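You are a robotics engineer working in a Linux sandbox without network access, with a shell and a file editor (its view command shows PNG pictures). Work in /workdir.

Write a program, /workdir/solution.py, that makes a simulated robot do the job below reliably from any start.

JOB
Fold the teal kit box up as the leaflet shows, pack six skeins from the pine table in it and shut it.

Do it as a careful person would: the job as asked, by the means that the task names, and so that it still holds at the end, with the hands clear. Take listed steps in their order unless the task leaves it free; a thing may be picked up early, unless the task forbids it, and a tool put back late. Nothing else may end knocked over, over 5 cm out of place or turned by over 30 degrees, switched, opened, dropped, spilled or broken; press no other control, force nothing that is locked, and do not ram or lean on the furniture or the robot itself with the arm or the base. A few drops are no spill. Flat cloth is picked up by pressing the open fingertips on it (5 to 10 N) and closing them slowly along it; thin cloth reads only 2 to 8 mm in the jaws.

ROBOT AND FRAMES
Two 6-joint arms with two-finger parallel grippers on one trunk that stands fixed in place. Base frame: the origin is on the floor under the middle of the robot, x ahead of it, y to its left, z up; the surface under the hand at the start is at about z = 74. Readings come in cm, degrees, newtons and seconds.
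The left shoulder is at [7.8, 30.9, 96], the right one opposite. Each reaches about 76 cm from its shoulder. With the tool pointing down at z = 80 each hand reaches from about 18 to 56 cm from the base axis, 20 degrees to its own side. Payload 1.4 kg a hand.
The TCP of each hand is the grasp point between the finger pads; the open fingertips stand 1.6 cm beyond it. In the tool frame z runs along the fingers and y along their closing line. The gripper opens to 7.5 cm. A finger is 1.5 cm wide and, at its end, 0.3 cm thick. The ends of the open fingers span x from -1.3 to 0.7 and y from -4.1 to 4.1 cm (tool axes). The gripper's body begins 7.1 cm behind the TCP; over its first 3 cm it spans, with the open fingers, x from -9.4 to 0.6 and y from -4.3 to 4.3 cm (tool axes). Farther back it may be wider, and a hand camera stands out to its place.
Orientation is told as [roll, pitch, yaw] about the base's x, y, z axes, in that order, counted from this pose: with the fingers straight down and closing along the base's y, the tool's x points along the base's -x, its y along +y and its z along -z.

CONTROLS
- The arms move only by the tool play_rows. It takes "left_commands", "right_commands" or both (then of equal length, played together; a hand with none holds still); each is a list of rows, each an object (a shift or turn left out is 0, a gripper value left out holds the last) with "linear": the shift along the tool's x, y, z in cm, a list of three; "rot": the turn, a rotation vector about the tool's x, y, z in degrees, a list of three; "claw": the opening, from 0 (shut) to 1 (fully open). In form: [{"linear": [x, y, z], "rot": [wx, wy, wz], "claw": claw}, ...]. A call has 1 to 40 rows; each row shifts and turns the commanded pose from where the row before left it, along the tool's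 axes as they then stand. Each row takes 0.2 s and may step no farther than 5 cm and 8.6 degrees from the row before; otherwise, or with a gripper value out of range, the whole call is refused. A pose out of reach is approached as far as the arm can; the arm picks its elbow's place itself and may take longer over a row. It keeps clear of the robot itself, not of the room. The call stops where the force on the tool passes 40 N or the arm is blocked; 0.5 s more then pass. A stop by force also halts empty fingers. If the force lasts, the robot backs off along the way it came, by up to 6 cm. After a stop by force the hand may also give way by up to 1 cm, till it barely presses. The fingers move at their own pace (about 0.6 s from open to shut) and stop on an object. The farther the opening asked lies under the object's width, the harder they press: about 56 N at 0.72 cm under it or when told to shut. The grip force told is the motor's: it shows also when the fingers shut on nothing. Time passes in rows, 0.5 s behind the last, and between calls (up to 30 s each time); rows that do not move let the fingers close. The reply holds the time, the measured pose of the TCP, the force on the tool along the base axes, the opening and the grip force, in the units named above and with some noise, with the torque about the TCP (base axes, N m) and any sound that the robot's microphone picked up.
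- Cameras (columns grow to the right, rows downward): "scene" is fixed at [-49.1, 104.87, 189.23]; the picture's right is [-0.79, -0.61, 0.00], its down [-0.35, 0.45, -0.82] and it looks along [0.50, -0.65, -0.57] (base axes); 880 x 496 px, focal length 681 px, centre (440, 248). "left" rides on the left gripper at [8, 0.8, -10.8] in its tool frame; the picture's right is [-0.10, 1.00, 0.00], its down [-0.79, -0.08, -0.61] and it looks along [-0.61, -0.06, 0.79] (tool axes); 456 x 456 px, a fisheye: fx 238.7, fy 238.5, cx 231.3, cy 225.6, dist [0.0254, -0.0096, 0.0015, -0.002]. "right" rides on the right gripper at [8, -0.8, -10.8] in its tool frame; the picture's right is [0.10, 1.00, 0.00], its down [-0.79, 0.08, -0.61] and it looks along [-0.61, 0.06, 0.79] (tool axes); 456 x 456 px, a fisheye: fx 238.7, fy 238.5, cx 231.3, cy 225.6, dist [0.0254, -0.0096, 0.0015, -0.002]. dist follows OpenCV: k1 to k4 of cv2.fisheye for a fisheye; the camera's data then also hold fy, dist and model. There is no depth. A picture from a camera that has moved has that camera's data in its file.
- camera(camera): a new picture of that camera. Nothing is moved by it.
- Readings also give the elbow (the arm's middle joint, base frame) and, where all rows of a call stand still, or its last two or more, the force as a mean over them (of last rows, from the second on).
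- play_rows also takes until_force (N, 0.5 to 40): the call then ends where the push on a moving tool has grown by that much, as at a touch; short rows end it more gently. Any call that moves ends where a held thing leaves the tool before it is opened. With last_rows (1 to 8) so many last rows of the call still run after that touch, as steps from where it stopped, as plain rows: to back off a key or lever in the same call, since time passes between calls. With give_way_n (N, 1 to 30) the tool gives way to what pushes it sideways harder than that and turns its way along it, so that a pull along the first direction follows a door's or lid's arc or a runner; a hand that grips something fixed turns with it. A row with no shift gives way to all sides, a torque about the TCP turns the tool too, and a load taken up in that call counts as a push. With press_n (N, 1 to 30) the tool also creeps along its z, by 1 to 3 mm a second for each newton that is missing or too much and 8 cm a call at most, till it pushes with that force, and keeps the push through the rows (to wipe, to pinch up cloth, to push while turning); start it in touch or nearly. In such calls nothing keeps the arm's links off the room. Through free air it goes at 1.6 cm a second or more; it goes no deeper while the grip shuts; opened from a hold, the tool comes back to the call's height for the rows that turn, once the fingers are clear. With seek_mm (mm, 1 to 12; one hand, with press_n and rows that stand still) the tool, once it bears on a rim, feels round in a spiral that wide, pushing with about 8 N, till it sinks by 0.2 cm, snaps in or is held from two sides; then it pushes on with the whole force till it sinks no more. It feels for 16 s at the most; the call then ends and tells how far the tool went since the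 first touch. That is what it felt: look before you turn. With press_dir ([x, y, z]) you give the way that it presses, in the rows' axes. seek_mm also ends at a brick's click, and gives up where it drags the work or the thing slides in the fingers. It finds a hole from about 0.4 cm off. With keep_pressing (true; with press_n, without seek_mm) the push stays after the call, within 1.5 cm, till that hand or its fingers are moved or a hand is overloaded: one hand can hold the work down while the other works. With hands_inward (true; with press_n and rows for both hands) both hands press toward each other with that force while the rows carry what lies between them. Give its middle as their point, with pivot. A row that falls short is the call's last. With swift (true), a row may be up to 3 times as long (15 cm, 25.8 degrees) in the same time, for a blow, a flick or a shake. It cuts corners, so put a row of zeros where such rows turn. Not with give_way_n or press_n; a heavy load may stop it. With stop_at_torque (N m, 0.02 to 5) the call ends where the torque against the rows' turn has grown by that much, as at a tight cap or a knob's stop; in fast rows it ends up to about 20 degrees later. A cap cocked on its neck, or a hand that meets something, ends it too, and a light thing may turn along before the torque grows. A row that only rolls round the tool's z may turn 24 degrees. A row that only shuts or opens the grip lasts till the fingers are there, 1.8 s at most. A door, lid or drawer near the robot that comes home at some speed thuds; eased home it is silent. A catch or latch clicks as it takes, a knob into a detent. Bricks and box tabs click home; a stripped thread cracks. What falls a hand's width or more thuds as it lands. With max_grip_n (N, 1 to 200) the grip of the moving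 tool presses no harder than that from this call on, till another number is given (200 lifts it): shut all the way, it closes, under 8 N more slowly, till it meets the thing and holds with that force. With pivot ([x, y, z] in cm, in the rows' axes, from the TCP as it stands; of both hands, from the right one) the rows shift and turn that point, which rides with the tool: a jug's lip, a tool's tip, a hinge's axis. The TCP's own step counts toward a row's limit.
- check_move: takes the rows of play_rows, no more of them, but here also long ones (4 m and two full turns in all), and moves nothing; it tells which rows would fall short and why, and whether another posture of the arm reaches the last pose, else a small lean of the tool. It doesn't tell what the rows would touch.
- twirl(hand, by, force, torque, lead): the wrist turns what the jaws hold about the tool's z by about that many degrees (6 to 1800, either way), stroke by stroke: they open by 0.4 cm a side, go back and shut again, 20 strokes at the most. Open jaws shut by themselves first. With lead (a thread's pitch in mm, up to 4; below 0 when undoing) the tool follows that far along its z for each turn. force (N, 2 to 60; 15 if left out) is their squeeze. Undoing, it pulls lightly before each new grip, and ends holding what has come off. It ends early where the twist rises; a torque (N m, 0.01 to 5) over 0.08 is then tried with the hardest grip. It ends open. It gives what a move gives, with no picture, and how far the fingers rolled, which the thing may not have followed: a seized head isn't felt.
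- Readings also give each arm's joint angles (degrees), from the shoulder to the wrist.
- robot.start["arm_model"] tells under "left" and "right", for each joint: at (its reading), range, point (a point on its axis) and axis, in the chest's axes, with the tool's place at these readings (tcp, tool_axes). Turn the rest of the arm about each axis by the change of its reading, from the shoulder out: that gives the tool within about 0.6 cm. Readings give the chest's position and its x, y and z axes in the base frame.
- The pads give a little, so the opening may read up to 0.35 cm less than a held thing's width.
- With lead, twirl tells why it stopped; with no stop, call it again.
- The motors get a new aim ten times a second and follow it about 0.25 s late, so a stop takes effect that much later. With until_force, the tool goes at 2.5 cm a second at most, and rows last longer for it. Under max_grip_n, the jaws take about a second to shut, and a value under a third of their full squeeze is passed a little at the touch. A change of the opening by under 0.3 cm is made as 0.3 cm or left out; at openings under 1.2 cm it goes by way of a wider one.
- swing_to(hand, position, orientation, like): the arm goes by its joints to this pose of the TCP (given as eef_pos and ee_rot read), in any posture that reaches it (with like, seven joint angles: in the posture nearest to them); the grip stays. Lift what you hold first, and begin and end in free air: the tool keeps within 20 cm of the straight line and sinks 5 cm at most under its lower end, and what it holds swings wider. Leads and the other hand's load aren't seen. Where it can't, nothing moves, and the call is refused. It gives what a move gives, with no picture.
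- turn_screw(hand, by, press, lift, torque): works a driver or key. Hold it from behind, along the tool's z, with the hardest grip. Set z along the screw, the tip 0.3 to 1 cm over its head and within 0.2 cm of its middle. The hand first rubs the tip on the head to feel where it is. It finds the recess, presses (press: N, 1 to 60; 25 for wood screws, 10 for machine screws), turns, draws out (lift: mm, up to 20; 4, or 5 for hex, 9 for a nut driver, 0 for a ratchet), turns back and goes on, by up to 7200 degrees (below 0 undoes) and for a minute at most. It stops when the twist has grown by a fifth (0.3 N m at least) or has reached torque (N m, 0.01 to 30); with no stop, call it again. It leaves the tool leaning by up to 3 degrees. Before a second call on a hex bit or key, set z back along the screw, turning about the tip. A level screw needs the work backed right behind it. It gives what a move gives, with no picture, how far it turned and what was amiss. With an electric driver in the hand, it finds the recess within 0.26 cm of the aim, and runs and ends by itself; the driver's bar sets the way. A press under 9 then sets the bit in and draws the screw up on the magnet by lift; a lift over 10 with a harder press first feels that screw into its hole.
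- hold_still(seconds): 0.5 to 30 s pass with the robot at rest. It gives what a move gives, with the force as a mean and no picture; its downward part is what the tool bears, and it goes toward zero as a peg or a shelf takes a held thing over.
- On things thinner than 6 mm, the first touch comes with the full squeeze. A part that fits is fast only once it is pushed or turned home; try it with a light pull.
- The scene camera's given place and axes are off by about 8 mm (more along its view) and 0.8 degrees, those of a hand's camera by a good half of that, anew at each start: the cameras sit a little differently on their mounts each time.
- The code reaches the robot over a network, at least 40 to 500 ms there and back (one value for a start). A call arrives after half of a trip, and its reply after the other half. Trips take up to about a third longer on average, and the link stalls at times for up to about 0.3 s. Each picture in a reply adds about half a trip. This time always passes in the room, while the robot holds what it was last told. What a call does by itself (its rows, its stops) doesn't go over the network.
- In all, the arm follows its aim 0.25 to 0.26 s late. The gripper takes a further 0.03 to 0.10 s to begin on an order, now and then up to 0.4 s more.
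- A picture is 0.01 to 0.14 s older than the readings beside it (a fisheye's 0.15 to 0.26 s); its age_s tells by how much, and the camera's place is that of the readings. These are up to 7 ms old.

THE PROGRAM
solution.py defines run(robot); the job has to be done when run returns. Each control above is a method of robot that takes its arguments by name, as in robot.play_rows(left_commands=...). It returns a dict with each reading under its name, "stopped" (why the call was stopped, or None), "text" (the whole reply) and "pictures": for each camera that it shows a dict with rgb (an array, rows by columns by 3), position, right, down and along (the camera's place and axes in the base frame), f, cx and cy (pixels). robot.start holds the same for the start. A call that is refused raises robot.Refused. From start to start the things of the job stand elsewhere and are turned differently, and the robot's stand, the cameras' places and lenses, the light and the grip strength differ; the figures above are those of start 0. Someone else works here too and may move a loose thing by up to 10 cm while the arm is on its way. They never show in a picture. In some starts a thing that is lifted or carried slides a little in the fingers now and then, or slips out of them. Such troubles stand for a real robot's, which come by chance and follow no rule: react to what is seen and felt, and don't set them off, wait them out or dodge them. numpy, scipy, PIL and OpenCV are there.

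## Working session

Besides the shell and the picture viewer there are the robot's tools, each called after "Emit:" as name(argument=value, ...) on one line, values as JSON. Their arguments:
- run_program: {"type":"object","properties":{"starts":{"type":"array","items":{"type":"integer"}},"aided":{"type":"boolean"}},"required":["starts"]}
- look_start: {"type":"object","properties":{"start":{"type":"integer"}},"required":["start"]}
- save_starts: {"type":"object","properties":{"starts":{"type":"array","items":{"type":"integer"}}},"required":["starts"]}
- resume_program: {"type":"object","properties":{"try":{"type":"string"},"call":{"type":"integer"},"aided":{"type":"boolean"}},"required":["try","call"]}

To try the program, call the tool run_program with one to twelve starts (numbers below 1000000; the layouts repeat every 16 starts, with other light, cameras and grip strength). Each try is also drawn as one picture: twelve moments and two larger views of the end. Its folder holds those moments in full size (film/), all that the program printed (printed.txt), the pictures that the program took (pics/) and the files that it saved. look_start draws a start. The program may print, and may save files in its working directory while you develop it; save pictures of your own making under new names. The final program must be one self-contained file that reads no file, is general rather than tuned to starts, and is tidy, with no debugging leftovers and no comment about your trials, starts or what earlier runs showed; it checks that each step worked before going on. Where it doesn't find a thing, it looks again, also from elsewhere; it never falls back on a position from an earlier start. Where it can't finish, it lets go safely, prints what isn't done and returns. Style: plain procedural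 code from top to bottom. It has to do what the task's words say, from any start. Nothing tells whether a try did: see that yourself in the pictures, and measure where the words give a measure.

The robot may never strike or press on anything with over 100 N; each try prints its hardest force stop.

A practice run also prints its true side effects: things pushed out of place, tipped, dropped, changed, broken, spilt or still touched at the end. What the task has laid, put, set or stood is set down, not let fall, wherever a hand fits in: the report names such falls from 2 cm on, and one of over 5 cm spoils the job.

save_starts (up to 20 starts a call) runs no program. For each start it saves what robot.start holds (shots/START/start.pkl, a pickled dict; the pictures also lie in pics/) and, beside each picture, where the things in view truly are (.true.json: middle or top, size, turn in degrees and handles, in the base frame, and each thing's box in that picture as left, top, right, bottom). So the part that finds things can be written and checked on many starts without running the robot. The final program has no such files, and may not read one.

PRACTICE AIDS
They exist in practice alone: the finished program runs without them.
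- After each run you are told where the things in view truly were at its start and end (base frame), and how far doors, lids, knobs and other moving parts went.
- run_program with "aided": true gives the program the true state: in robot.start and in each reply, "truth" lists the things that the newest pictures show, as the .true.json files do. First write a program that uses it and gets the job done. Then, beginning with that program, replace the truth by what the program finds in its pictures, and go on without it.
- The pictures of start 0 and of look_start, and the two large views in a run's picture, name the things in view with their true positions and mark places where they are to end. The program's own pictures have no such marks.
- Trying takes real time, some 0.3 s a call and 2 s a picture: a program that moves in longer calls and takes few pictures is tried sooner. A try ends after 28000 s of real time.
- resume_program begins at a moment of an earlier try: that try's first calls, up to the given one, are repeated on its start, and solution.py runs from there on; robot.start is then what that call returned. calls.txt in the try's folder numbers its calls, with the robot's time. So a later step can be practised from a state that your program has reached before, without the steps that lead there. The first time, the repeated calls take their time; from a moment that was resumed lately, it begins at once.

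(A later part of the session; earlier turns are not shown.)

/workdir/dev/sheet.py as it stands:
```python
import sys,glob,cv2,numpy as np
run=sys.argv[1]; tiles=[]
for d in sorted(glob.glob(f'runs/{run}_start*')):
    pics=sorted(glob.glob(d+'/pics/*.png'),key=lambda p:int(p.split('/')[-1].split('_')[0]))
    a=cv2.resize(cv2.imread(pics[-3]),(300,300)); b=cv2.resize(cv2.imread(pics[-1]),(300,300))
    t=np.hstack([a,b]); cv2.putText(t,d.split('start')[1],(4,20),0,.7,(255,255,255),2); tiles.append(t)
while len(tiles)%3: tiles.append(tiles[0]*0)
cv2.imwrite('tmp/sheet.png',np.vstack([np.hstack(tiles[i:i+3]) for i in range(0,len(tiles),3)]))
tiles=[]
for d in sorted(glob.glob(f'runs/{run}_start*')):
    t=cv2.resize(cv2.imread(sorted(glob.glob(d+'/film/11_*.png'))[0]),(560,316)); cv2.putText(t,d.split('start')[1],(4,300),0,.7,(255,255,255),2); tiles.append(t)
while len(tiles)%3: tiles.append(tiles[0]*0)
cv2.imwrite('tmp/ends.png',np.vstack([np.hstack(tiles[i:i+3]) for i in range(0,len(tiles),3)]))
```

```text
truly, at the start (base frame, cm): teal kit box middle [31.9, 6.9, 74.1], turned -95.0 degrees; skein middle [36.8, -20.1, 75.3], turned -8.0 degrees; teal kit box inside top [32.1, 6.9, 74.3], turned -95.0 degrees; skein middle [44.7, -22.2, 75.3], turned 25.0 degrees; skein middle [36.7, 27.1, 75.3], turned 170.0 degrees; skein middle [44.9, 26.3, 75.3], turned -143.0 degrees; skein middle [55.2, 25.4, 75.3], turned -120.0 degrees; skein middle [21.8, -16.5, 75.3], turned -42.0 degrees; leaf pair middle [27.5, 47.0, 79.5], turned 0.0 degrees; leaf pair middle [27.5, 52.2, 79.5], turned 0.0 degrees; leaf pair middle [27.5, 41.8, 79.5], turned 0.0 degrees; leaf pair middle [27.5, 57.4, 79.5], turned 0.0 degrees; leaf stand middle [27.5, 52.2, 75.5], turned -90.0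 degrees; leaf pair middle [27.5, 62.6, 79.5], turned 0.0 degrees; long flipper middle [24.2, -58.0, 74.9], turned -94.0 degrees; short flipper middle [33.6, -57.7, 75.0], turned -87.0 degrees
truly, at the end (base frame, cm): teal kit box inside top [34.3, 1.7, 74.3], turned -93.0 degrees; leaf pair middle [27.5, 41.8, 79.5], turned 0.0 degrees; teal kit box left side middle [34.5, 11.3, 76.5], turned to 90.3 degrees (shut 90.0, open 0.0); teal kit box left lid wing middle [35.0, 10.7, 76.7], turned to 94.5 degrees (shut 90.0, open 0.0); leaf pair middle [27.5, 47.0, 79.5], turned 0.0 degrees; teal kit box right side middle [33.7, -7.9, 76.5], turned to 90.5 degrees (shut 90.0, open 0.0); teal kit box wall top middle [27.5, 2.0, 78.9], turned to 80.4 degrees (shut 90.0, open 0.0); teal kit box lid middle [34.8, 1.7, 78.5], turned to 95.4 degrees (shut 90.0, open 0.0); leaf pair middle [27.5, 52.2, 79.5], turned 0.0 degrees; teal kit box inner wall middle [27.9, 2.0, 76.7], turned to 98.6 degrees (shut 90.0, open 0.0); teal kit box front wall middle [27.2, 2.0, 76.5], turned to 89.5 degrees (shut 90.0, open 0.0); teal kit box lid flap middle [28.3, 1.9, 76.3], turned to 84.2 degrees (shut 90.0, open 0.0); leaf stand middle [27.5, 52.2, 75.5], turned -90.0 degrees; teal kit box back wall middle [41.1, 1.4, 76.5], turned to 87.5 degrees (shut 90.0, open 0.0); leaflet middle [63.0, -35.3, 87.3], turned -87.0 degrees; leaf pair middle [27.5, 57.4, 79.5], turned 0.0 degrees
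truly, parts that move: teal kit box left side turns from 90 (shut) to 0 (open) degrees: 0 at the start, 0 to 160.2 on the way, 90.3 at the end; teal kit box left front ear turns from 90 (shut) to 0 (open) degrees: -0 at the start, -76.8 to 150.9 on the way, 89.6 at the end; teal kit box left back ear turns from 90 (shut) to 0 (open) degrees: 0 at the start, -76.8 to 150.7 on the way, 89.4 at the end; teal kit box front wall turns from 90 (shut) to 0 (open) degrees: -0 at the start, -0 to 90.6 on the way, 89.5 at the end; teal kit box left lid wing turns from 90 (shut) to 0 (open) degrees: 0 at the start, -0.6 to 161.3 on the way, 94.5 at the end; teal kit box wall top turns from 90 (shut) to 0 (open) degrees: -0 at the start, -0.3 to 98.3 on the way, 80.4 at the end; teal kit box right side turns from 90 (shut) to 0 (open) degrees: 0 at the start, 0 to 159.8 on the way, 90.5 at the end; teal kit box right back ear turns from 90 (shut) to 0 (open) degrees: 0 at the start, -75.4 to 151.1 on the way, 89.4 at the end

start 4027: the program ran to its end; ended at 1446 s after 829 calls; force stops 0; side effects: none; picture: runs/106_start4027/film.png
truly, at the start (base frame, cm): teal kit box middle [37.2, 6.8, 74.1], turned -91.0 degrees; skein middle [50.5, 26.7, 75.3], turned -84.0 degrees; teal kit box inside top [37.4, 6.8, 74.3], turned -91.0 degrees; skein middle [27.3, -16.4, 75.3], turned -53.0 degrees; skein middle [38.5, -15.7, 75.3], turned -5.0 degrees; skein middle [48.7, -16.3, 75.3], turned 33.0 degrees; skein middle [30.5, 31.8, 75.3], turned 164.0 degrees; skein middle [39.3, 32.1, 75.3], turned -128.0 degrees; short flipper middle [33.6, -52.7, 75.0], turned -87.0 degrees; long flipper middle [24.2, -53.0, 74.9], turned -94.0 degrees; turtle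 tail middle [42.5, -50.8, 74.8], turned -90.0 degrees; teal kit box left front ear middle [28.0, 19.0, 74.1], turned to -0.0 degrees (shut 90.0, open 0.0); teal kit box left side middle [37.5, 18.8, 74.1], turned to 0.0 degrees (shut 90.0, open 0.0); short flipper middle [21.6, -63.7, 75.0], turned -87.0 degrees; teal kit box left back ear middle [46.7, 18.6, 74.1], turned to 0.0 degrees (shut 90.0, open 0.0); teal kit box front wall middle [27.9, 7.0, 74.1], turned to -0.0 degrees (shut 90.0, open 0.0)
truly, at the end (base frame, cm): teal kit box left lid wing middle [34.7, 14.6, 77.1], turned to 89.3 degrees (shut 90.0, open 0.0); teal kit box left side middle [34.3, 15.1, 76.5], turned to 89.7 degrees (shut 90.0, open 0.0); leaf pair middle [27.5, 46.8, 79.5], turned 0.0 degrees; teal kit box wall top middle [27.2, 5.8, 78.9], turned to 80.2 degrees (shut 90.0, open 0.0); teal kit box lid middle [34.5, 5.4, 78.9], turned to 92.2 degrees (shut 90.0, open 0.0); teal kit box lid flap middle [28.0, 5.7, 77.0], turned to 87.3 degrees (shut 90.0, open 0.0); teal kit box inner wall middle [27.6, 5.8, 76.7], turned to 98.8 degrees (shut 90.0, open 0.0); teal kit box front wall middle [26.9, 5.8, 76.5], turned to 89.5 degrees (shut 90.0, open 0.0); teal kit box right side middle [33.3, -4.2, 76.5], turned to 89.8 degrees (shut 90.0, open 0.0); teal kit box right lid wing middle [33.7, -3.7, 77.1], turned to 93.2 degrees (shut 90.0, open 0.0); teal kit box back wall middle [40.8, 5.1, 76.5], turned to 87.3 degrees (shut 90.0, open 0.0); leaf pair middle [27.5, 52.0, 79.5], turned 0.0 degrees; turtle tail middle [42.5, -50.8, 74.8], turned -90.0 degrees; short flipper middle [33.6, -52.7, 75.0], turned -87.0 degrees; leaflet middle [64.0, -32.2, 87.3], turned -91.0 degrees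; long flipper middle [24.2, -53.0, 74.9], turned -94.0 degrees
truly, parts that move: teal kit box left front ear turns from 90 (shut) to 0 (open) degrees: -0 at the start, -74.6 to 151.3 on the way, 89.6 at the end; teal kit box left side turns from 90 (shut) to 0 (open) degrees: 0 at the start, 0 to 159.6 on the way, 89.7 at the end; teal kit box left back ear turns from 90 (shut) to 0 (open) degrees: 0 at the start, -74.5 to 151.2 on the way, 89.4 at the end; teal kit box front wall turns from 90 (shut) to 0 (open) degrees: -0 at the start, -0 to 90.6 on the way, 89.5 at the end; teal kit box wall top turns from 90 (shut) to 0 (open) degrees: -0 at the start, -0 to 98.4 on the way, 80.2 at the end; teal kit box inner wall turns from 90 (shut) to 0 (open) degrees: -0 at the start, -0 to 112.3 on the way, 98.8 at the end; teal kit box right side turns from 90 (shut) to 0 (open) degrees: 0 at the start, 0 to 159.7 on the way, 89.8 at the end; teal kit box back wall turns from 90 (shut) to 0 (open) degrees: -0 at the start, -0.9 to 90.5 on the way, 87.3 at the end

start 4028: the program ran to its end; ended at 1458 s after 785 calls; force stops 0; side effects: none; picture: runs/106_start4028/film.png
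truly, at the start (base frame, cm): teal kit box middle [43.7, -4.8, 74.1], turned -82.0 degrees; skein middle [48.4, 17.5, 75.3], turned -141.0 degrees; teal kit box inside top [43.9, -4.8, 74.3], turned -82.0 degrees; skein middle [38.5, -29.1, 75.3], turned -38.0 degrees; skein middle [61.2, 16.5, 75.3], turned -87.0 degrees; skein middle [49.5, -33.5, 75.3], turned 11.0 degrees; skein middle [27.2, -27.0, 75.3], turned -55.0 degrees; skein middle [37.1, 18.2, 75.3], turned 175.0 degrees; leaf pair middle [32.5, 47.4, 79.5], turned 0.0 degrees; leaf pair middle [32.5, 52.6, 79.5], turned 0.0 degrees; leaf pair middle [32.5, 42.2, 79.5], turned 0.0 degrees; leaf pair middle [32.5, 37.0, 79.5], turned 0.0 degrees; leaf stand middle [32.5, 42.2, 75.5], turned -90.0 degrees; white planter middle [44.5, 54.5, 76.7], turned -90.0 degrees; teal kit box right front ear middle [35.9, -18.0, 74.1], turned to -0.0 degrees (shut 90.0, open 0.0); leaf pair middle [32.5, 31.8, 79.5], turned 0.0 degrees
truly, at the end (base frame, cm): teal kit box inside top [34.4, 0.9, 74.3], turned -90.0 degrees; leaf pair middle [32.5, 31.8, 79.5], turned 0.0 degrees; leaf pair middle [32.5, 37.0, 79.5], turned 0.0 degrees; leaf pair middle [32.5, 42.2, 79.5], turned 0.0 degrees; teal kit box left side middle [34.3, 10.6, 76.5], turned to 90.0 degrees (shut 90.0, open 0.0); teal kit box left lid wing middle [34.7, 10.0, 77.0], turned to 94.4 degrees (shut 90.0, open 0.0); leaf stand middle [32.5, 42.2, 75.5], turned -90.0 degrees; teal kit box right side middle [34.2, -8.8, 76.5], turned to 89.4 degrees (shut 90.0, open 0.0); teal kit box right lid wing middle [34.6, -8.2, 77.0], turned to 93.0 degrees (shut 90.0, open 0.0); leaf pair middle [32.5, 47.4, 79.5], turned 0.0 degrees; teal kit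 box lid middle [34.9, 0.9, 78.8], turned to 93.3 degrees (shut 90.0, open 0.0); leaf pair middle [32.5, 52.6, 79.5], turned 0.0 degrees; teal kit box wall top middle [27.6, 1.0, 78.9], turned to 79.9 degrees (shut 90.0, open 0.0); teal kit box lid flap middle [28.5, 1.0, 76.8], turned to 86.3 degrees (shut 90.0, open 0.0); teal kit box inner wall middle [28.0, 1.0, 76.7], turned to 99.1 degrees (shut 90.0, open 0.0); teal kit box front wall middle [27.3, 1.0, 76.5], turned to 89.5 degrees (shut 90.0, open 0.0)
truly, parts that move: teal kit box right front ear turns from 90 (shut) to 0 (open) degrees: -0 at the start, -76.9 to 150.6 on the way, 89.6 at the end; teal kit box right side turns from 90 (shut) to 0 (open) degrees: 0 at the start, 0 to 160.3 on the way, 89.4 at the end; teal kit box inner wall turns from 90 (shut) to 0 (open) degrees: -0 at the start, -0 to 112 on the way, 99.1 at the end; teal kit box wall top turns from 90 (shut) to 0 (open) degrees: -0 at the start, -0.1 to 98.2 on the way, 79.9 at the end; teal kit box left side turns from 90 (shut) to 0 (open) degrees: 0 at the start, 0 to 160.3 on the way, 90 at the end; teal kit box left front ear turns from 90 (shut) to 0 (open) degrees: -0 at the start, -76.9 to 150.6 on the way, 89.6 at the end; teal kit box front wall turns from 90 (shut) to 0 (open) degrees: -0 at the start, -0 to 90.6 on the way, 89.5 at the end; teal kit box left back ear turns from 90 (shut) to 0 (open) degrees: 0 at the start, -76.9 to 151.5 on the way, 89.4 at the end

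start 4029: the program ran to its end; ended at 1300 s after 790 calls; force stops 0; side effects: none; picture: runs/106_start4029/film.png
truly, at the start (base frame, cm): teal kit box middle [39.3, -2.9, 74.1], turned -81.0 degrees; skein middle [27.8, -26.4, 75.3], turned -69.0 degrees; teal kit box inside top [39.4, -2.9, 74.3], turned -81.0 degrees; skein middle [54.0, 23.6, 75.3], turned -97.0 degrees; skein middle [27.9, 20.9, 75.3], turned -180.0 degrees; skein middle [47.5, -26.8, 75.3], turned 8.0 degrees; skein middle [44.5, 20.1, 75.3], turned -111.0 degrees; skein middle [38.9, -27.1, 75.3], turned -27.0 degrees; teal kit box left front ear middle [27.9, 7.4, 74.1], turned to -0.0 degrees (shut 90.0, open 0.0); teal kit box left side middle [37.3, 9.0, 74.1], turned to 0.0 degrees (shut 90.0, open 0.0); teal kit box right front ear middle [31.9, -16.3, 74.1], turned to -0.0 degrees (shut 90.0, open 0.0); teal kit box front wall middle [30.1, -4.4, 74.1], turned to -0.0 degrees (shut 90.0, open 0.0); teal kit box wall top middle [27.5, -4.8, 74.1], turned to -0.0 degrees (shut 90.0, open 0.0); teal kit box left back ear middle [46.4, 10.4, 74.1], turned to 0.0 degrees (shut 90.0, open 0.0); teal kit box inner wall middle [24.8, -5.3, 74.1], turned to -0.0 degrees (shut 90.0, open 0.0); teal kit box right side middle [41.2, -14.7, 74.1], turned to 0.0 degrees (shut 90.0, open 0.0)
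truly, at the end (base frame, cm): teal kit box inside top [34.0, 0.6, 74.3], turned -90.0 degrees; leaf pair middle [27.5, 36.8, 79.5], turned 0.0 degrees; leaf pair middle [27.5, 42.0, 79.5], turned 0.0 degrees; teal kit box left side middle [33.8, 10.3, 76.5], turned to 90.2 degrees (shut 90.0, open 0.0); teal kit box left lid wing middle [34.3, 9.7, 76.9], turned to 93.6 degrees (shut 90.0, open 0.0); teal kit box right side middle [33.8, -9.1, 76.5], turned to 89.4 degrees (shut 90.0, open 0.0); leaf pair middle [27.5, 47.2, 79.5], turned 0.0 degrees; leaf stand middle [27.5, 47.2, 75.5], turned -90.0 degrees; leaf pair middle [27.5, 52.4, 79.5], turned 0.0 degrees; teal kit box lid middle [34.5, 0.6, 78.7], turned to 93.8 degrees (shut 90.0, open 0.0); teal kit box wall top middle [27.2, 0.6, 78.9], turned to 79.9 degrees (shut 90.0, open 0.0); teal kit box lid flap middle [28.0, 0.6, 76.6], turned to 85.9 degrees (shut 90.0, open 0.0); teal kit box inner wall middle [27.6, 0.6, 76.7], turned to 99.1 degrees (shut 90.0, open 0.0); teal kit box front wall middle [26.9, 0.6, 76.5], turned to 89.5 degrees (shut 90.0, open 0.0); teal kit box back wall middle [40.8, 0.6, 76.5], turned to 87.8 degrees (shut 90.0, open 0.0); leaf pair middle [27.5, 57.6, 79.5], turned 0.0 degrees
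truly, parts that move: teal kit box left front ear turns from 90 (shut) to 0 (open) degrees: -0 at the start, -75.7 to 151.2 on the way, 89.6 at the end; teal kit box left side turns from 90 (shut) to 0 (open) degrees: 0 at the start, 0 to 159.9 on the way, 90.2 at the end; teal kit box right front ear turns from 90 (shut) to 0 (open) degrees: -0 at the start, -75.8 to 151.5 on the way, 89.6 at the end; teal kit box front wall turns from 90 (shut) to 0 (open) degrees: -0 at the start, -0 to 90.6 on the way, 89.5 at the end; teal kit box wall top turns from 90 (shut) to 0 (open) degrees: -0 at the start, -0.2 to 98.2 on the way, 79.9 at the end; teal kit box left back ear turns from 90 (shut) to 0 (open) degrees: 0 at the start, -75.7 to 151.7 on the way, 89.4 at the end; teal kit box inner wall turns from 90 (shut) to 0 (open) degrees: -0 at the start, -0 to 111.7 on the way, 99.1 at the end; teal kit box right side turns from 90 (shut) to 0 (open) degrees: 0 at the start, 0 to 159.9 on the way, 89.4 at the end

start 4030: the program ran to its end; ended at 1341 s after 788 calls; force stops 0; side effects: none; picture: runs/106_start4030/film.png
truly, at the start (base frame, cm): teal kit box middle [37.6, -0.9, 74.1], turned -81.0 degrees; skein middle [39.2, -24.3, 75.3], turned -27.0 degrees; teal kit box inside top [37.8, -0.9, 74.3], turned -81.0 degrees; skein middle [47.1, -21.5, 75.3], turned 6.0 degrees; skein middle [30.0, -23.0, 75.3], turned -75.0 degrees; skein middle [53.0, 19.8, 75.3], turned -93.0 degrees; skein middle [29.1, 19.1, 75.3], turned -178.0 degrees; skein middle [40.4, 20.4, 75.3], turned -125.0 degrees; teal kit box left side middle [35.7, 10.9, 74.1], turned to 0.0 degrees (shut 90.0, open 0.0); teal kit box left front ear middle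 [26.3, 9.4, 74.1], turned to -0.0 degrees (shut 90.0, open 0.0); teal kit box front wall middle [28.5, -2.4, 74.1], turned to -0.0 degrees (shut 90.0, open 0.0); teal kit box left back ear middle [44.8, 12.4, 74.1], turned to 0.0 degrees (shut 90.0, open 0.0); teal kit box right front ear middle [30.2, -14.3, 74.1], turned to -0.0 degrees (shut 90.0, open 0.0); teal kit box wall top middle [25.8, -2.9, 74.1], turned to -0.0 degrees (shut 90.0, open 0.0); teal kit box inner wall middle [23.2, -3.3, 74.1], turned to -0.0 degrees (shut 90.0, open 0.0); teal kit box right side middle [39.6, -12.8, 74.1], turned to 0.0 degrees (shut 90.0, open 0.0)
truly, at the end (base frame, cm): teal kit box inside top [34.4, 1.1, 74.3], turned -89.0 degrees; leaf pair middle [27.5, 36.8, 79.5], turned 0.0 degrees; leaf pair middle [27.5, 42.0, 79.5], turned 0.0 degrees; teal kit box left side middle [34.0, 10.8, 76.5], turned to 89.9 degrees (shut 90.0, open 0.0); teal kit box left lid wing middle [34.4, 10.2, 76.9], turned to 94.1 degrees (shut 90.0, open 0.0); teal kit box right side middle [34.4, -8.5, 76.5], turned to 89.5 degrees (shut 90.0, open 0.0); teal kit box right lid wing middle [34.9, -7.9, 76.9], turned to 94.4 degrees (shut 90.0, open 0.0); leaf pair middle [27.5, 47.2, 79.5], turned 0.0 degrees; leaf stand middle [27.5, 47.2, 75.5], turned -90.0 degrees; teal kit box lid middle [34.9, 1.1, 78.7], turned to 94.1 degrees (shut 90.0, open 0.0); teal kit box wall top middle [27.6, 1.0, 78.9], turned to 80.4 degrees (shut 90.0, open 0.0); leaf pair middle [27.5, 52.4, 79.5], turned 0.0 degrees; teal kit box lid flap middle [28.4, 1.0, 76.6], turned to 85.6 degrees (shut 90.0, open 0.0); teal kit box inner wall middle [28.0, 1.0, 76.7], turned to 98.6 degrees (shut 90.0, open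 0.0); teal kit box front wall middle [27.3, 1.0, 76.5], turned to 89.5 degrees (shut 90.0, open 0.0); teal kit box back wall middle [41.2, 1.3, 76.5], turned to 87.4 degrees (shut 90.0, open 0.0)
truly, parts that move: teal kit box left side turns from 90 (shut) to 0 (open) degrees: 0 at the start, 0 to 160.1 on the way, 89.9 at the end; teal kit box left front ear turns from 90 (shut) to 0 (open) degrees: -0 at the start, -76.4 to 150.8 on the way, 89.6 at the end; teal kit box front wall turns from 90 (shut) to 0 (open) degrees: -0 at the start, -0 to 90.6 on the way, 89.5 at the end; teal kit box left back ear turns from 90 (shut) to 0 (open) degrees: 0 at the start, -76.3 to 151.6 on the way, 89.4 at the end; teal kit box right front ear turns from 90 (shut) to 0 (open) degrees: -0 at the start, -74.6 to 150.9 on the way, 89.6 at the end; teal kit box wall top turns from 90 (shut) to 0 (open) degrees: -0 at the start, -0.2 to 98.4 on the way, 80.4 at the end; teal kit box inner wall turns from 90 (shut) to 0 (open) degrees: -0 at the start, -0 to 110.5 on the way, 98.6 at the end; teal kit box right side turns from 90 (shut) to 0 (open) degrees: 0 at the start, 0 to 159.6 on the way, 89.5 at the end

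start 4031: the program ran to its end; ended at 1510 s after 756 calls; force stops 0; side effects: none; picture: runs/106_start4031/film.png
truly, at the start (base frame, cm): teal kit box middle [43.9, 3.3, 74.1], turned -80.0 degrees; skein middle [49.0, -23.9, 75.3], turned 23.0 degrees; teal kit box inside top [44.1, 3.3, 74.3], turned -80.0 degrees; skein middle [55.5, 25.9, 75.3], turned -87.0 degrees; skein middle [38.5, -22.6, 75.3], turned -45.0 degrees; skein middle [34.8, 25.8, 75.3], turned 178.0 degrees; skein middle [29.4, -16.7, 75.3], turned -39.0 degrees; skein middle [44.5, 26.0, 75.3], turned -138.0 degrees; leaf pair middle [32.5, 52.2, 79.5], turned 0.0 degrees; leaf pair middle [32.5, 57.4, 79.5], turned 0.0 degrees; leaf pair middle [32.5, 47.0, 79.5], turned 0.0 degrees; leaf pair middle [32.5, 62.6, 79.5], turned 0.0 degrees; leaf stand middle [32.5, 52.2, 75.5], turned -90.0 degrees; leaf pair middle [32.5, 41.8, 79.5], turned 0.0 degrees; white planter middle [44.5, 64.5, 76.7], turned -90.0 degrees; long flipper middle [29.2, -58.0, 74.9], turned -94.0 degrees
truly, at the end (base frame, cm): teal kit box middle [34.1, 0.6, 74.1], turned -89.0 degrees; teal kit box inside top [34.3, 0.6, 74.3], turned -89.0 degrees; leaf pair middle [32.5, 41.8, 79.5], turned 0.0 degrees; teal kit box left side middle [34.0, 10.3, 76.5], turned to 89.7 degrees (shut 90.0, open 0.0); teal kit box left lid wing middle [34.5, 9.7, 76.7], turned to 94.0 degrees (shut 90.0, open 0.0); teal kit box right side middle [34.2, -9.1, 76.5], turned to 89.8 degrees (shut 90.0, open 0.0); leaf pair middle [32.5, 47.0, 79.5], turned 0.0 degrees; leaf pair middle [32.5, 52.2, 79.5], turned 0.0 degrees; teal kit box wall top middle [27.5, 0.5, 78.9], turned to 81.4 degrees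 (shut 90.0, open 0.0); teal kit box lid middle [34.8, 0.6, 78.5], turned to 95.3 degrees (shut 90.0, open 0.0); teal kit box inner wall middle [27.9, 0.5, 76.6], turned to 97.6 degrees (shut 90.0, open 0.0); teal kit box lid flap middle [28.4, 0.5, 76.3], turned to 84.4 degrees (shut 90.0, open 0.0); leaf stand middle [32.5, 52.2, 75.5], turned -90.0 degrees; teal kit box front wall middle [27.2, 0.5, 76.5], turned to 89.4 degrees (shut 90.0, open 0.0); teal kit box back wall middle [41.1, 0.7, 76.5], turned to 87.7 degrees (shut 90.0, open 0.0); leaf pair middle [32.5, 57.4, 79.5], turned 0.0 degrees
truly, parts that move: teal kit box left front ear turns from 90 (shut) to 0 (open) degrees: -0 at the start, -76.3 to 150.8 on the way, 89.6 at the end; teal kit box left side turns from 90 (shut) to 0 (open) degrees: 0 at the start, 0 to 160 on the way, 89.7 at the end; teal kit box left back ear turns from 90 (shut) to 0 (open) degrees: 0 at the start, -76.2 to 151.1 on the way, 89.4 at the end; teal kit box right front ear turns from 90 (shut) to 0 (open) degrees: -0 at the start, -75.7 to 150.4 on the way, 89.6 at the end; teal kit box right side turns from 90 (shut) to 0 (open) degrees: 0 at the start, 0 to 159.9 on the way, 89.8 at the end; teal kit box front wall turns from 90 (shut) to 0 (open) degrees: -0 at the start, -0 to 90.6 on the way, 89.4 at the end; teal kit box wall top turns from 90 (shut) to 0 (open) degrees: -0 at the start, -0.2 to 98.2 on the way, 81.4 at the end; teal kit box inner wall turns from 90 (shut) to 0 (open) degrees: -0 at the start, -0 to 111.5 on the way, 97.6 at the end

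start 4035: the program ran to its end; ended at 1525 s after 866 calls; force stops 0; side effects: none; picture: runs/106_start4035/film.png
truly, at the start (base frame, cm): teal kit box middle [39.6, -1.9, 74.1], turned -110.0 degrees; skein middle [29.2, -20.4, 75.3], turned -94.0 degrees; teal kit box inside top [39.7, -1.9, 74.3], turned -110.0 degrees; skein middle [50.9, -26.3, 75.3], turned 29.0 degrees; skein middle [28.3, 20.6, 75.3], turned -148.0 degrees; skein middle [40.6, -24.9, 75.3], turned -34.0 degrees; skein middle [48.2, 21.3, 75.3], turned -133.0 degrees; skein middle [69.5, 10.7, 75.3], turned -111.0 degrees; teal kit box right front ear middle [26.6, -10.0, 74.1], turned to -0.0 degrees (shut 90.0, open 0.0); teal kit box left front ear middle [34.6, 12.6, 74.1], turned to -0.0 degrees (shut 90.0, open 0.0); teal kit box right side middle [35.5, -13.2, 74.1], turned to 0.0 degrees (shut 90.0, open 0.0); teal kit box inner wall middle [25.8, 3.0, 74.1], turned to -0.0 degrees (shut 90.0, open 0.0); teal kit box wall top middle [28.3, 2.1, 74.1], turned to -0.0 degrees (shut 90.0, open 0.0); teal kit box front wall middle [30.8, 1.2, 74.1], turned to -0.0 degrees (shut 90.0, open 0.0); teal kit box left side middle [43.6, 9.4, 74.1], turned to 0.0 degrees (shut 90.0, open 0.0); teal kit box right back ear middle [44.2, -16.3, 74.1], turned to 0.0 degrees (shut 90.0, open 0.0)
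truly, at the end (base frame, cm): teal kit box inside top [34.1, 0.8, 74.3], turned -90.0 degrees; leaf pair middle [32.5, 36.8, 79.5], turned 0.0 degrees; leaf pair middle [32.5, 42.0, 79.5], turned 0.0 degrees; teal kit box left side middle [33.9, 10.4, 76.5], turned to 89.9 degrees (shut 90.0, open 0.0); teal kit box left lid wing middle [34.4, 9.9, 76.7], turned to 93.1 degrees (shut 90.0, open 0.0); teal kit box right side middle [33.9, -8.9, 76.5], turned to 90.0 degrees (shut 90.0, open 0.0); leaf pair middle [32.5, 47.2, 79.5], turned 0.0 degrees; leaf stand middle [32.5, 47.2, 75.5], turned -90.0 degrees; leaf pair middle [32.5, 52.4, 79.5], turned 0.0 degrees; teal kit box lid middle [34.6, 0.8, 78.5], turned to 95.4 degrees (shut 90.0, open 0.0); teal kit box wall top middle [27.3, 0.8, 78.9], turned to 82.9 degrees (shut 90.0, open 0.0); teal kit box inner wall middle [27.7, 0.8, 76.6], turned to 96.2 degrees (shut 90.0, open 0.0); teal kit box lid flap middle [28.1, 0.8, 76.3], turned to 84.2 degrees (shut 90.0, open 0.0); teal kit box front wall middle [27.0, 0.8, 76.5], turned to 89.4 degrees (shut 90.0, open 0.0); teal kit box back wall middle [40.9, 0.8, 76.5], turned to 87.5 degrees (shut 90.0, open 0.0); leaf pair middle [32.5, 57.6, 79.5], turned 0.0 degrees
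truly, parts that move: teal kit box right front ear turns from 90 (shut) to 0 (open) degrees: -0 at the start, -76.7 to 150.9 on the way, 89.6 at the end; teal kit box left front ear turns from 90 (shut) to 0 (open) degrees: -0 at the start, -77.7 to 151.3 on the way, 89.6 at the end; teal kit box right side turns from 90 (shut) to 0 (open) degrees: 0 at the start, 0 to 160.2 on the way, 90 at the end; teal kit box inner wall turns from 90 (shut) to 0 (open) degrees: -0 at the start, -0 to 103.5 on the way, 96.2 at the end; teal kit box wall top turns from 90 (shut) to 0 (open) degrees: -0 at the start, -0.2 to 97.8 on the way, 82.9 at the end; teal kit box front wall turns from 90 (shut) to 0 (open) degrees: -0 at the start, -0 to 90.6 on the way, 89.4 at the end; teal kit box left side turns from 90 (shut) to 0 (open) degrees: 0 at the start, 0 to 160.5 on the way, 89.9 at the end; teal kit box right back ear turns from 90 (shut) to 0 (open) degrees: 0 at the start, -76.7 to 151 on the way, 89.4 at the end

start 4036: the program ran to its end; ended at 1645 s after 843 calls; force stops 0; side effects: none; picture: runs/106_start4036/film.png
truly, at the start (base frame, cm): teal kit box middle [41.4, -5.2, 74.1], turned -118.0 degrees; skein middle [61.7, 10.8, 75.3], turned -101.0 degrees; teal kit box inside top [41.6, -5.3, 74.3], turned -118.0 degrees; skein middle [39.4, -27.3, 75.3], turned -83.0 degrees; skein middle [64.7, 3.4, 75.3], turned -172.0 degrees; skein middle [47.4, -33.9, 75.3], turned -48.0 degrees; skein middle [56.2, -31.9, 75.3], turned 17.0 degrees; skein middle [45.4, 17.5, 75.3], turned 161.0 degrees; leaf pair middle [37.5, 42.2, 79.5], turned 0.0 degrees; leaf pair middle [37.5, 37.0, 79.5], turned 0.0 degrees; leaf pair middle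 [37.5, 47.4, 79.5], turned 0.0 degrees; leaf pair middle [37.5, 31.8, 79.5], turned 0.0 degrees; leaf stand middle [37.5, 42.2, 75.5], turned -90.0 degrees; leaf pair middle [37.5, 52.6, 79.5], turned 0.0 degrees; long flipper middle [34.2, -68.0, 74.9], turned -94.0 degrees; short flipper middle [43.6, -67.7, 75.0], turned -87.0 degrees
truly, at the end (base frame, cm): teal kit box inside top [34.4, 1.1, 74.3], turned -91.0 degrees; leaf pair middle [37.5, 31.8, 79.5], turned 0.0 degrees; leaf pair middle [37.5, 37.0, 79.5], turned 0.0 degrees; leaf pair middle [37.5, 42.2, 79.5], turned 0.0 degrees; teal kit box left side middle [34.3, 10.8, 76.5], turned to 89.7 degrees (shut 90.0, open 0.0); teal kit box left lid wing middle [34.8, 10.2, 76.8], turned to 94.5 degrees (shut 90.0, open 0.0); leaf stand middle [37.5, 42.2, 75.5], turned -90.0 degrees; teal kit box right side middle [34.1, -8.5, 76.5], turned to 90.0 degrees (shut 90.0, open 0.0); teal kit box right lid wing middle [34.6, -8.0, 76.8], turned to 94.1 degrees (shut 90.0, open 0.0); leaf pair middle [37.5, 47.4, 79.5], turned 0.0 degrees; teal kit box wall top middle [27.6, 1.2, 78.9], turned to 80.3 degrees (shut 90.0, open 0.0); teal kit box lid middle [34.9, 1.1, 78.5], turned to 94.9 degrees (shut 90.0, open 0.0); leaf pair middle [37.5, 52.6, 79.5], turned 0.0 degrees; teal kit box inner wall middle [28.0, 1.2, 76.7], turned to 98.7 degrees (shut 90.0, open 0.0); teal kit box lid flap middle [28.4, 1.2, 76.3], turned to 84.9 degrees (shut 90.0, open 0.0); teal kit box front wall middle [27.3, 1.2, 76.5], turned to 89.5 degrees (shut 90.0, open 0.0)
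truly, parts that move: teal kit box left front ear turns from 90 (shut) to 0 (open) degrees: -0 at the start, -74.9 to 151.5 on the way, 89.6 at the end; teal kit box right side turns from 90 (shut) to 0 (open) degrees: 0 at the start, 0 to 159.7 on the way, 90 at the end; teal kit box right back ear turns from 90 (shut) to 0 (open) degrees: 0 at the start, -75.1 to 150.8 on the way, 89.4 at the end; teal kit box right front ear turns from 90 (shut) to 0 (open) degrees: -0 at the start, -75.2 to 151.4 on the way, 89.6 at the end; teal kit box left side turns from 90 (shut) to 0 (open) degrees: 0 at the start, 0 to 159.7 on the way, 89.7 at the end; teal kit box front wall turns from 90 (shut) to 0 (open) degrees: -0 at the start, -0 to 90.6 on the way, 89.5 at the end; teal kit box wall top turns from 90 (shut) to 0 (open) degrees: -0 at the start, -0 to 98.4 on the way, 80.3 at the end; teal kit box inner wall turns from 90 (shut) to 0 (open) degrees: -0 at the start, -0 to 112 on the way, 98.7 at the end

start 4037: the program ran to its end; ended at 1371 s after 800 calls; force stops 0; side effects: none; picture: runs/106_start4037/film.png
truly, at the start (base frame, cm): teal kit box middle [47.1, -2.3, 74.1], turned -88.0 degrees; skein middle [30.9, 13.0, 75.3], turned 147.0 degrees; teal kit box inside top [47.2, -2.3, 74.3], turned -88.0 degrees; skein middle [44.4, 17.7, 75.3], turned -140.0 degrees; skein middle [52.2, -22.7, 75.3], turned 16.0 degrees; skein middle [38.3, -24.4, 75.3], turned -21.0 degrees; skein middle [28.9, -29.2, 75.3], turned -46.0 degrees; skein middle [53.7, 18.0, 75.3], turned -116.0 degrees; leaf pair middle [32.5, 42.2, 79.5], turned 0.0 degrees; leaf pair middle [32.5, 47.4, 79.5], turned 0.0 degrees; leaf pair middle [32.5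, 37.0, 79.5], turned 0.0 degrees; leaf pair middle [32.5, 52.6, 79.5], turned 0.0 degrees; leaf stand middle [32.5, 42.2, 75.5], turned -90.0 degrees; leaf pair middle [32.5, 31.8, 79.5], turned 0.0 degrees; teal kit box right front ear middle [38.0, -14.6, 74.1], turned to -0.0 degrees (shut 90.0, open 0.0); teal kit box inner wall middle [32.5, -2.8, 74.1], turned to 0.0 degrees (shut 90.0, open 0.0)
truly, at the end (base frame, cm): teal kit box inside top [34.1, 0.2, 74.3], turned -92.0 degrees; leaf pair middle [32.5, 31.8, 79.5], turned 0.0 degrees; leaf pair middle [32.5, 37.0, 79.5], turned 0.0 degrees; leaf pair middle [32.5, 42.2, 79.5], turned 0.0 degrees; leaf stand middle [32.5, 42.2, 75.5], turned -90.0 degrees; teal kit box left side middle [34.2, 9.8, 76.5], turned to 89.6 degrees (shut 90.0, open 0.0); teal kit box right side middle [33.7, -9.5, 76.5], turned to 89.7 degrees (shut 90.0, open 0.0); teal kit box left lid wing middle [34.6, 9.2, 76.8], turned to 93.7 degrees (shut 90.0, open 0.0); leaf pair middle [32.5, 47.4, 79.5], turned 0.0 degrees; leaf pair middle [32.5, 52.6, 79.5], turned 0.0 degrees; teal kit box wall top middle [27.4, 0.4, 78.9], turned to 81.2 degrees (shut 90.0, open 0.0); teal kit box lid middle [34.6, 0.1, 78.5], turned to 94.3 degrees (shut 90.0, open 0.0); teal kit box inner wall middle [27.7, 0.3, 76.6], turned to 97.8 degrees (shut 90.0, open 0.0); teal kit box front wall middle [27.0, 0.4, 76.5], turned to 89.5 degrees (shut 90.0, open 0.0); teal kit box lid flap middle [28.2, 0.3, 76.3], turned to 85.6 degrees (shut 90.0, open 0.0); teal kit box back wall middle [40.9, 0.0, 76.5], turned to 88.5 degrees (shut 90.0, open 0.0)
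truly, parts that move: teal kit box right front ear turns from 90 (shut) to 0 (open) degrees: -0 at the start, -51.7 to 151 on the way, 89.6 at the end; teal kit box inner wall turns from 90 (shut) to 0 (open) degrees: 0 at the start, 0 to 110 on the way, 97.8 at the end; teal kit box left front ear turns from 90 (shut) to 0 (open) degrees: -0 at the start, -76 to 150.4 on the way, 89.6 at the end; teal kit box right side turns from 90 (shut) to 0 (open) degrees: 0 at the start, 0 to 152.9 on the way, 89.7 at the end; teal kit box left side turns from 90 (shut) to 0 (open) degrees: 0 at the start, 0 to 160 on the way, 89.6 at the end; teal kit box front wall turns from 90 (shut) to 0 (open) degrees: -0 at the start, -0 to 90.6 on the way, 89.5 at the end; teal kit box wall top turns from 90 (shut) to 0 (open) degrees: -0 at the start, -0.3 to 98.3 on the way, 81.2 at the end; teal kit box left back ear turns from 90 (shut) to 0 (open) degrees: 0 at the start, -76 to 151.2 on the way, 89.5 at the end
```

```bash
cd /workdir; python3 dev/sheet.py 106; cat runs/106_*/printed.txt | wc -c; cmp solution.py final/v3.py && cmp solution.py runs/106_start4037/solution.py && echo same; sed -n 1,5p solution.py; grep -n -i "trial\|start [0-9]\|run [0-9]\|debug\|todo" solution.py
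```

```text
0
same
"""Fold the teal kit box as its leaflet shows, pack six skeins in it and shut it.

Lengths are in cm, angles in degrees and forces in N. A hand is named by its side s: 1 is the left one, -1 the right one.
Box axes: the origin is on the table under the middle of the floor panel, x runs toward the lid and y to the left.
"""
```

View /workdir/tmp/sheet.png

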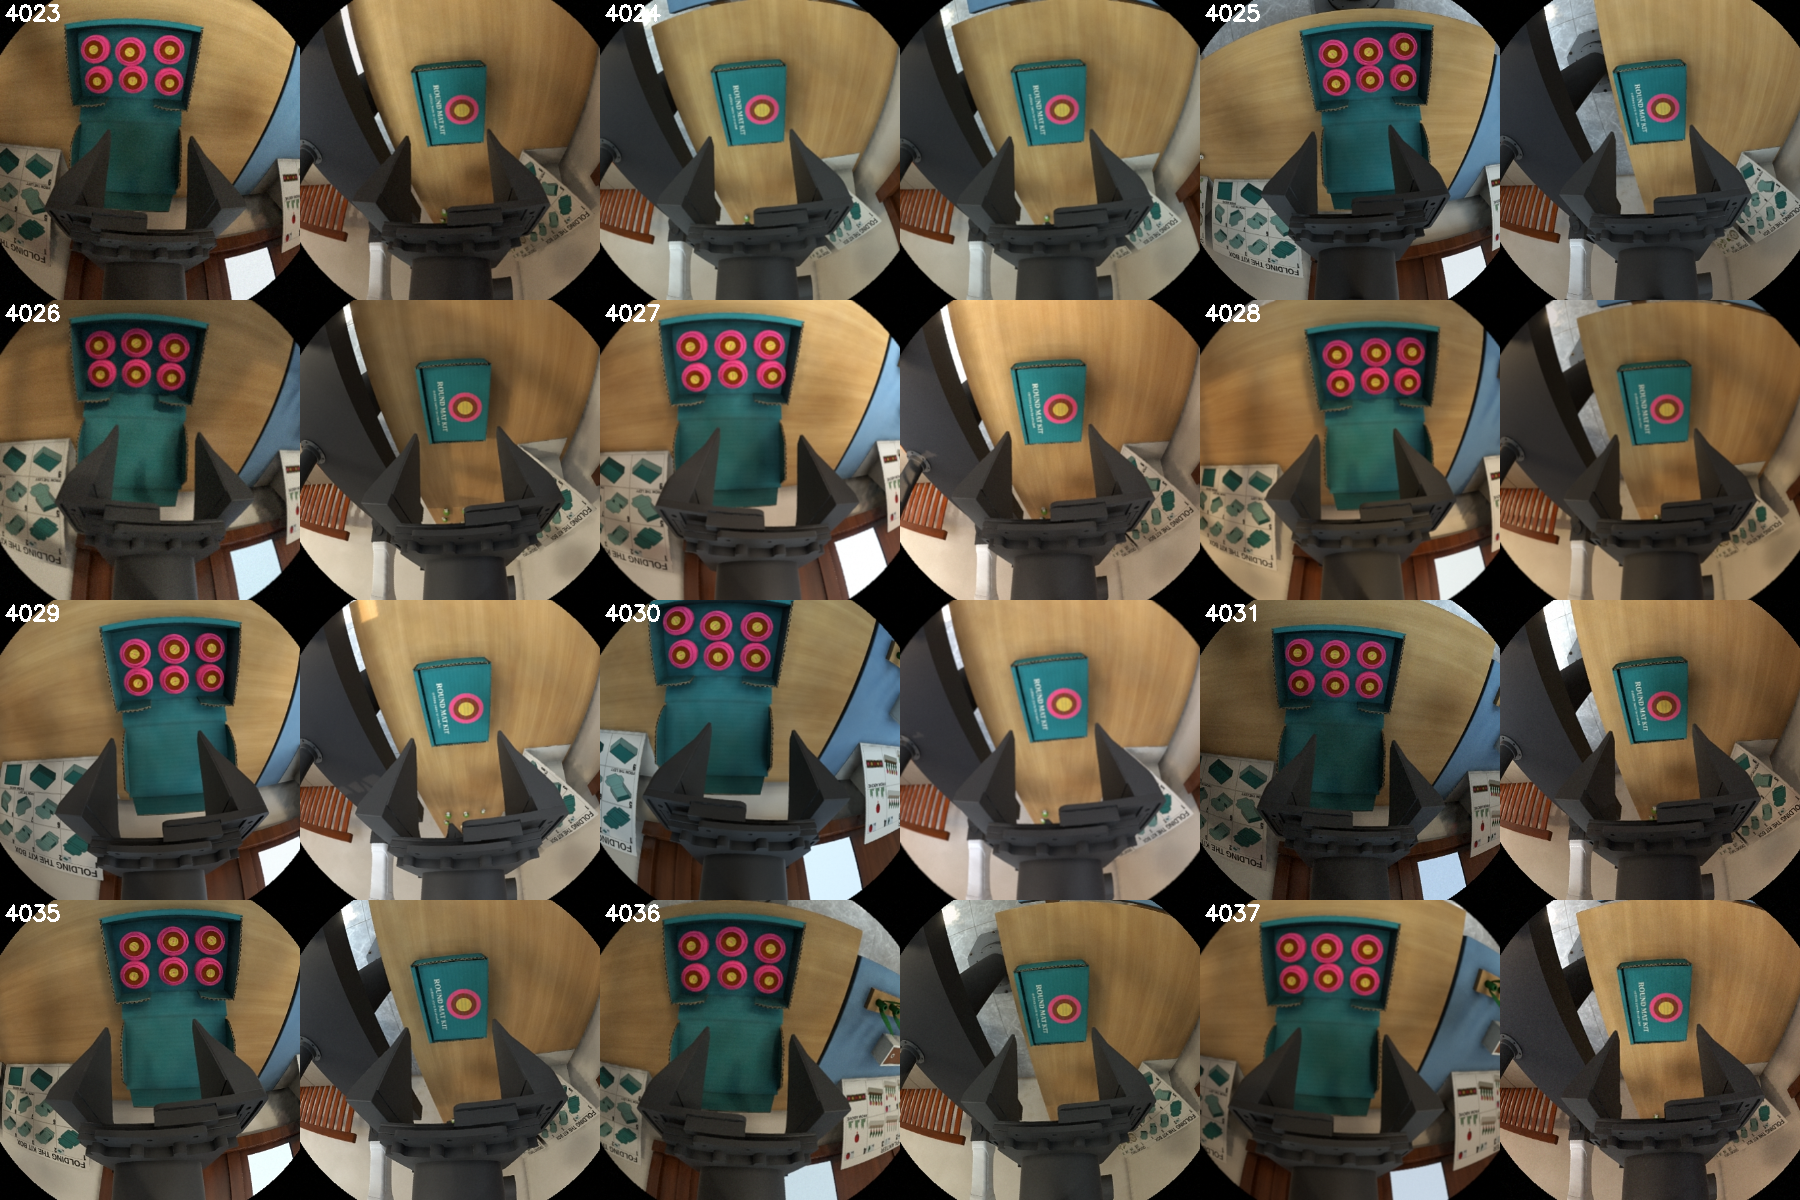

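View /workdir/tmp/ends.png

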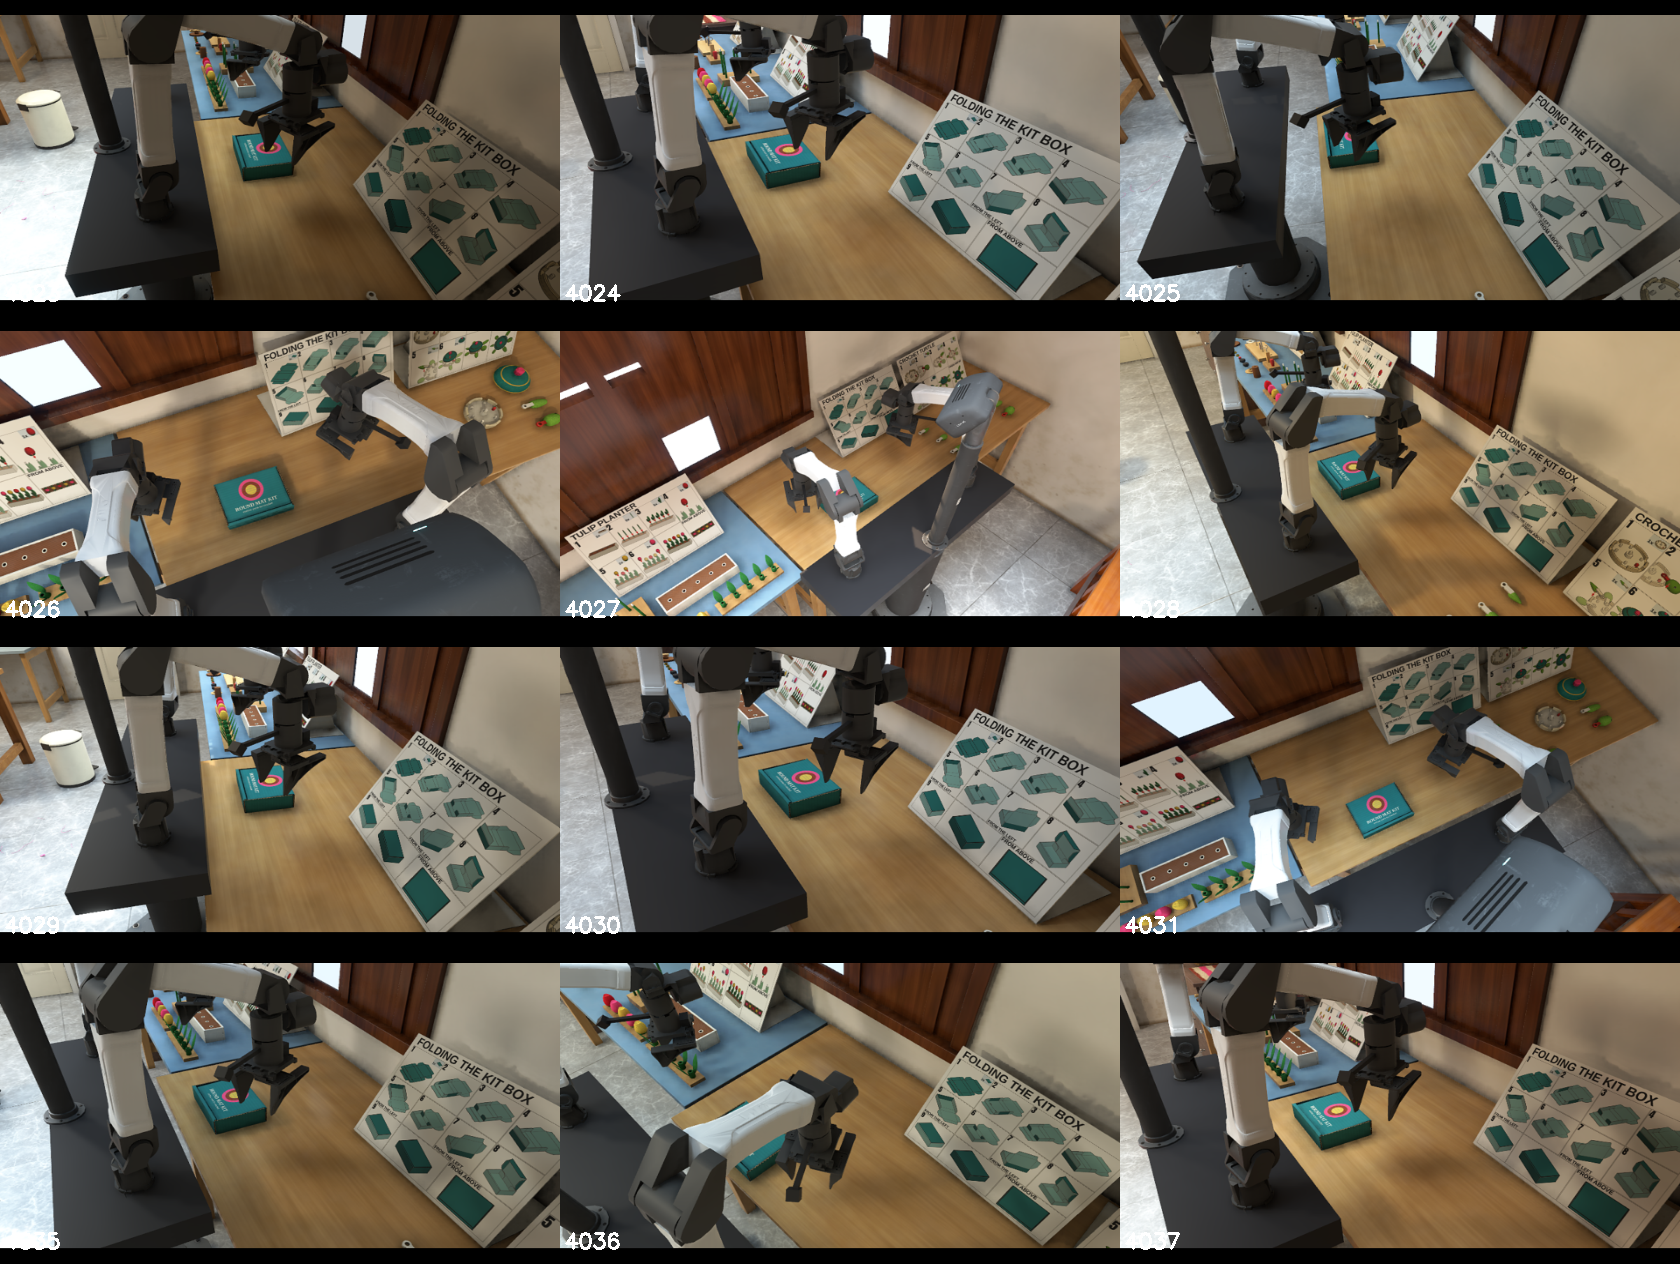

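```bash
cd /workdir && cmp solution.py final/v3.py && echo same && ls runs/106_start4024 && ls runs/106_start4024/pics/*.png | tail -n 12 && ls runs/106_start4024/film && cat runs/106_start4024/printed.txt
python3 - <<'E'
import glob
from PIL import Image, ImageDraw
fs=sorted(glob.glob('/workdir/runs/106_start4024/pics/*.png'))[-8:]
W=456
im=Image.new('RGB',(W*4,W*2))
for i,f in enumerate(fs):
    a=Image.open(f).convert('RGB'); a.thumbnail((W,W))
    d=ImageDraw.Draw(a); d.text((4,4),f.split('/')[-1],fill=(255,255,0))
    im.paste(a,((i%4)*W,(i//4)*W))
im.save('/workdir/tmp/v.png')
E
```

```text
same
calls.txt
film
film.png
pics
printed.txt
solution.py
runs/106_start4024/pics/822_right.png
runs/106_start4024/pics/826_left.png
runs/106_start4024/pics/830_right.png
runs/106_start4024/pics/834_right.png
runs/106_start4024/pics/850_right.png
runs/106_start4024/pics/852_right.png
runs/106_start4024/pics/854_right.png
runs/106_start4024/pics/858_right.png
runs/106_start4024/pics/895_left.png
runs/106_start4024/pics/897_left.png
runs/106_start4024/pics/899_left.png
runs/106_start4024/pics/901_left.png
00_0s.png
01_49s.png
02_84s.png
03_139s.png
04_226s.png
05_354s.png
06_489s.png
07_679s.png
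08_842s.png
09_1038s.png
10_1213s.png
11_1474s.png
```

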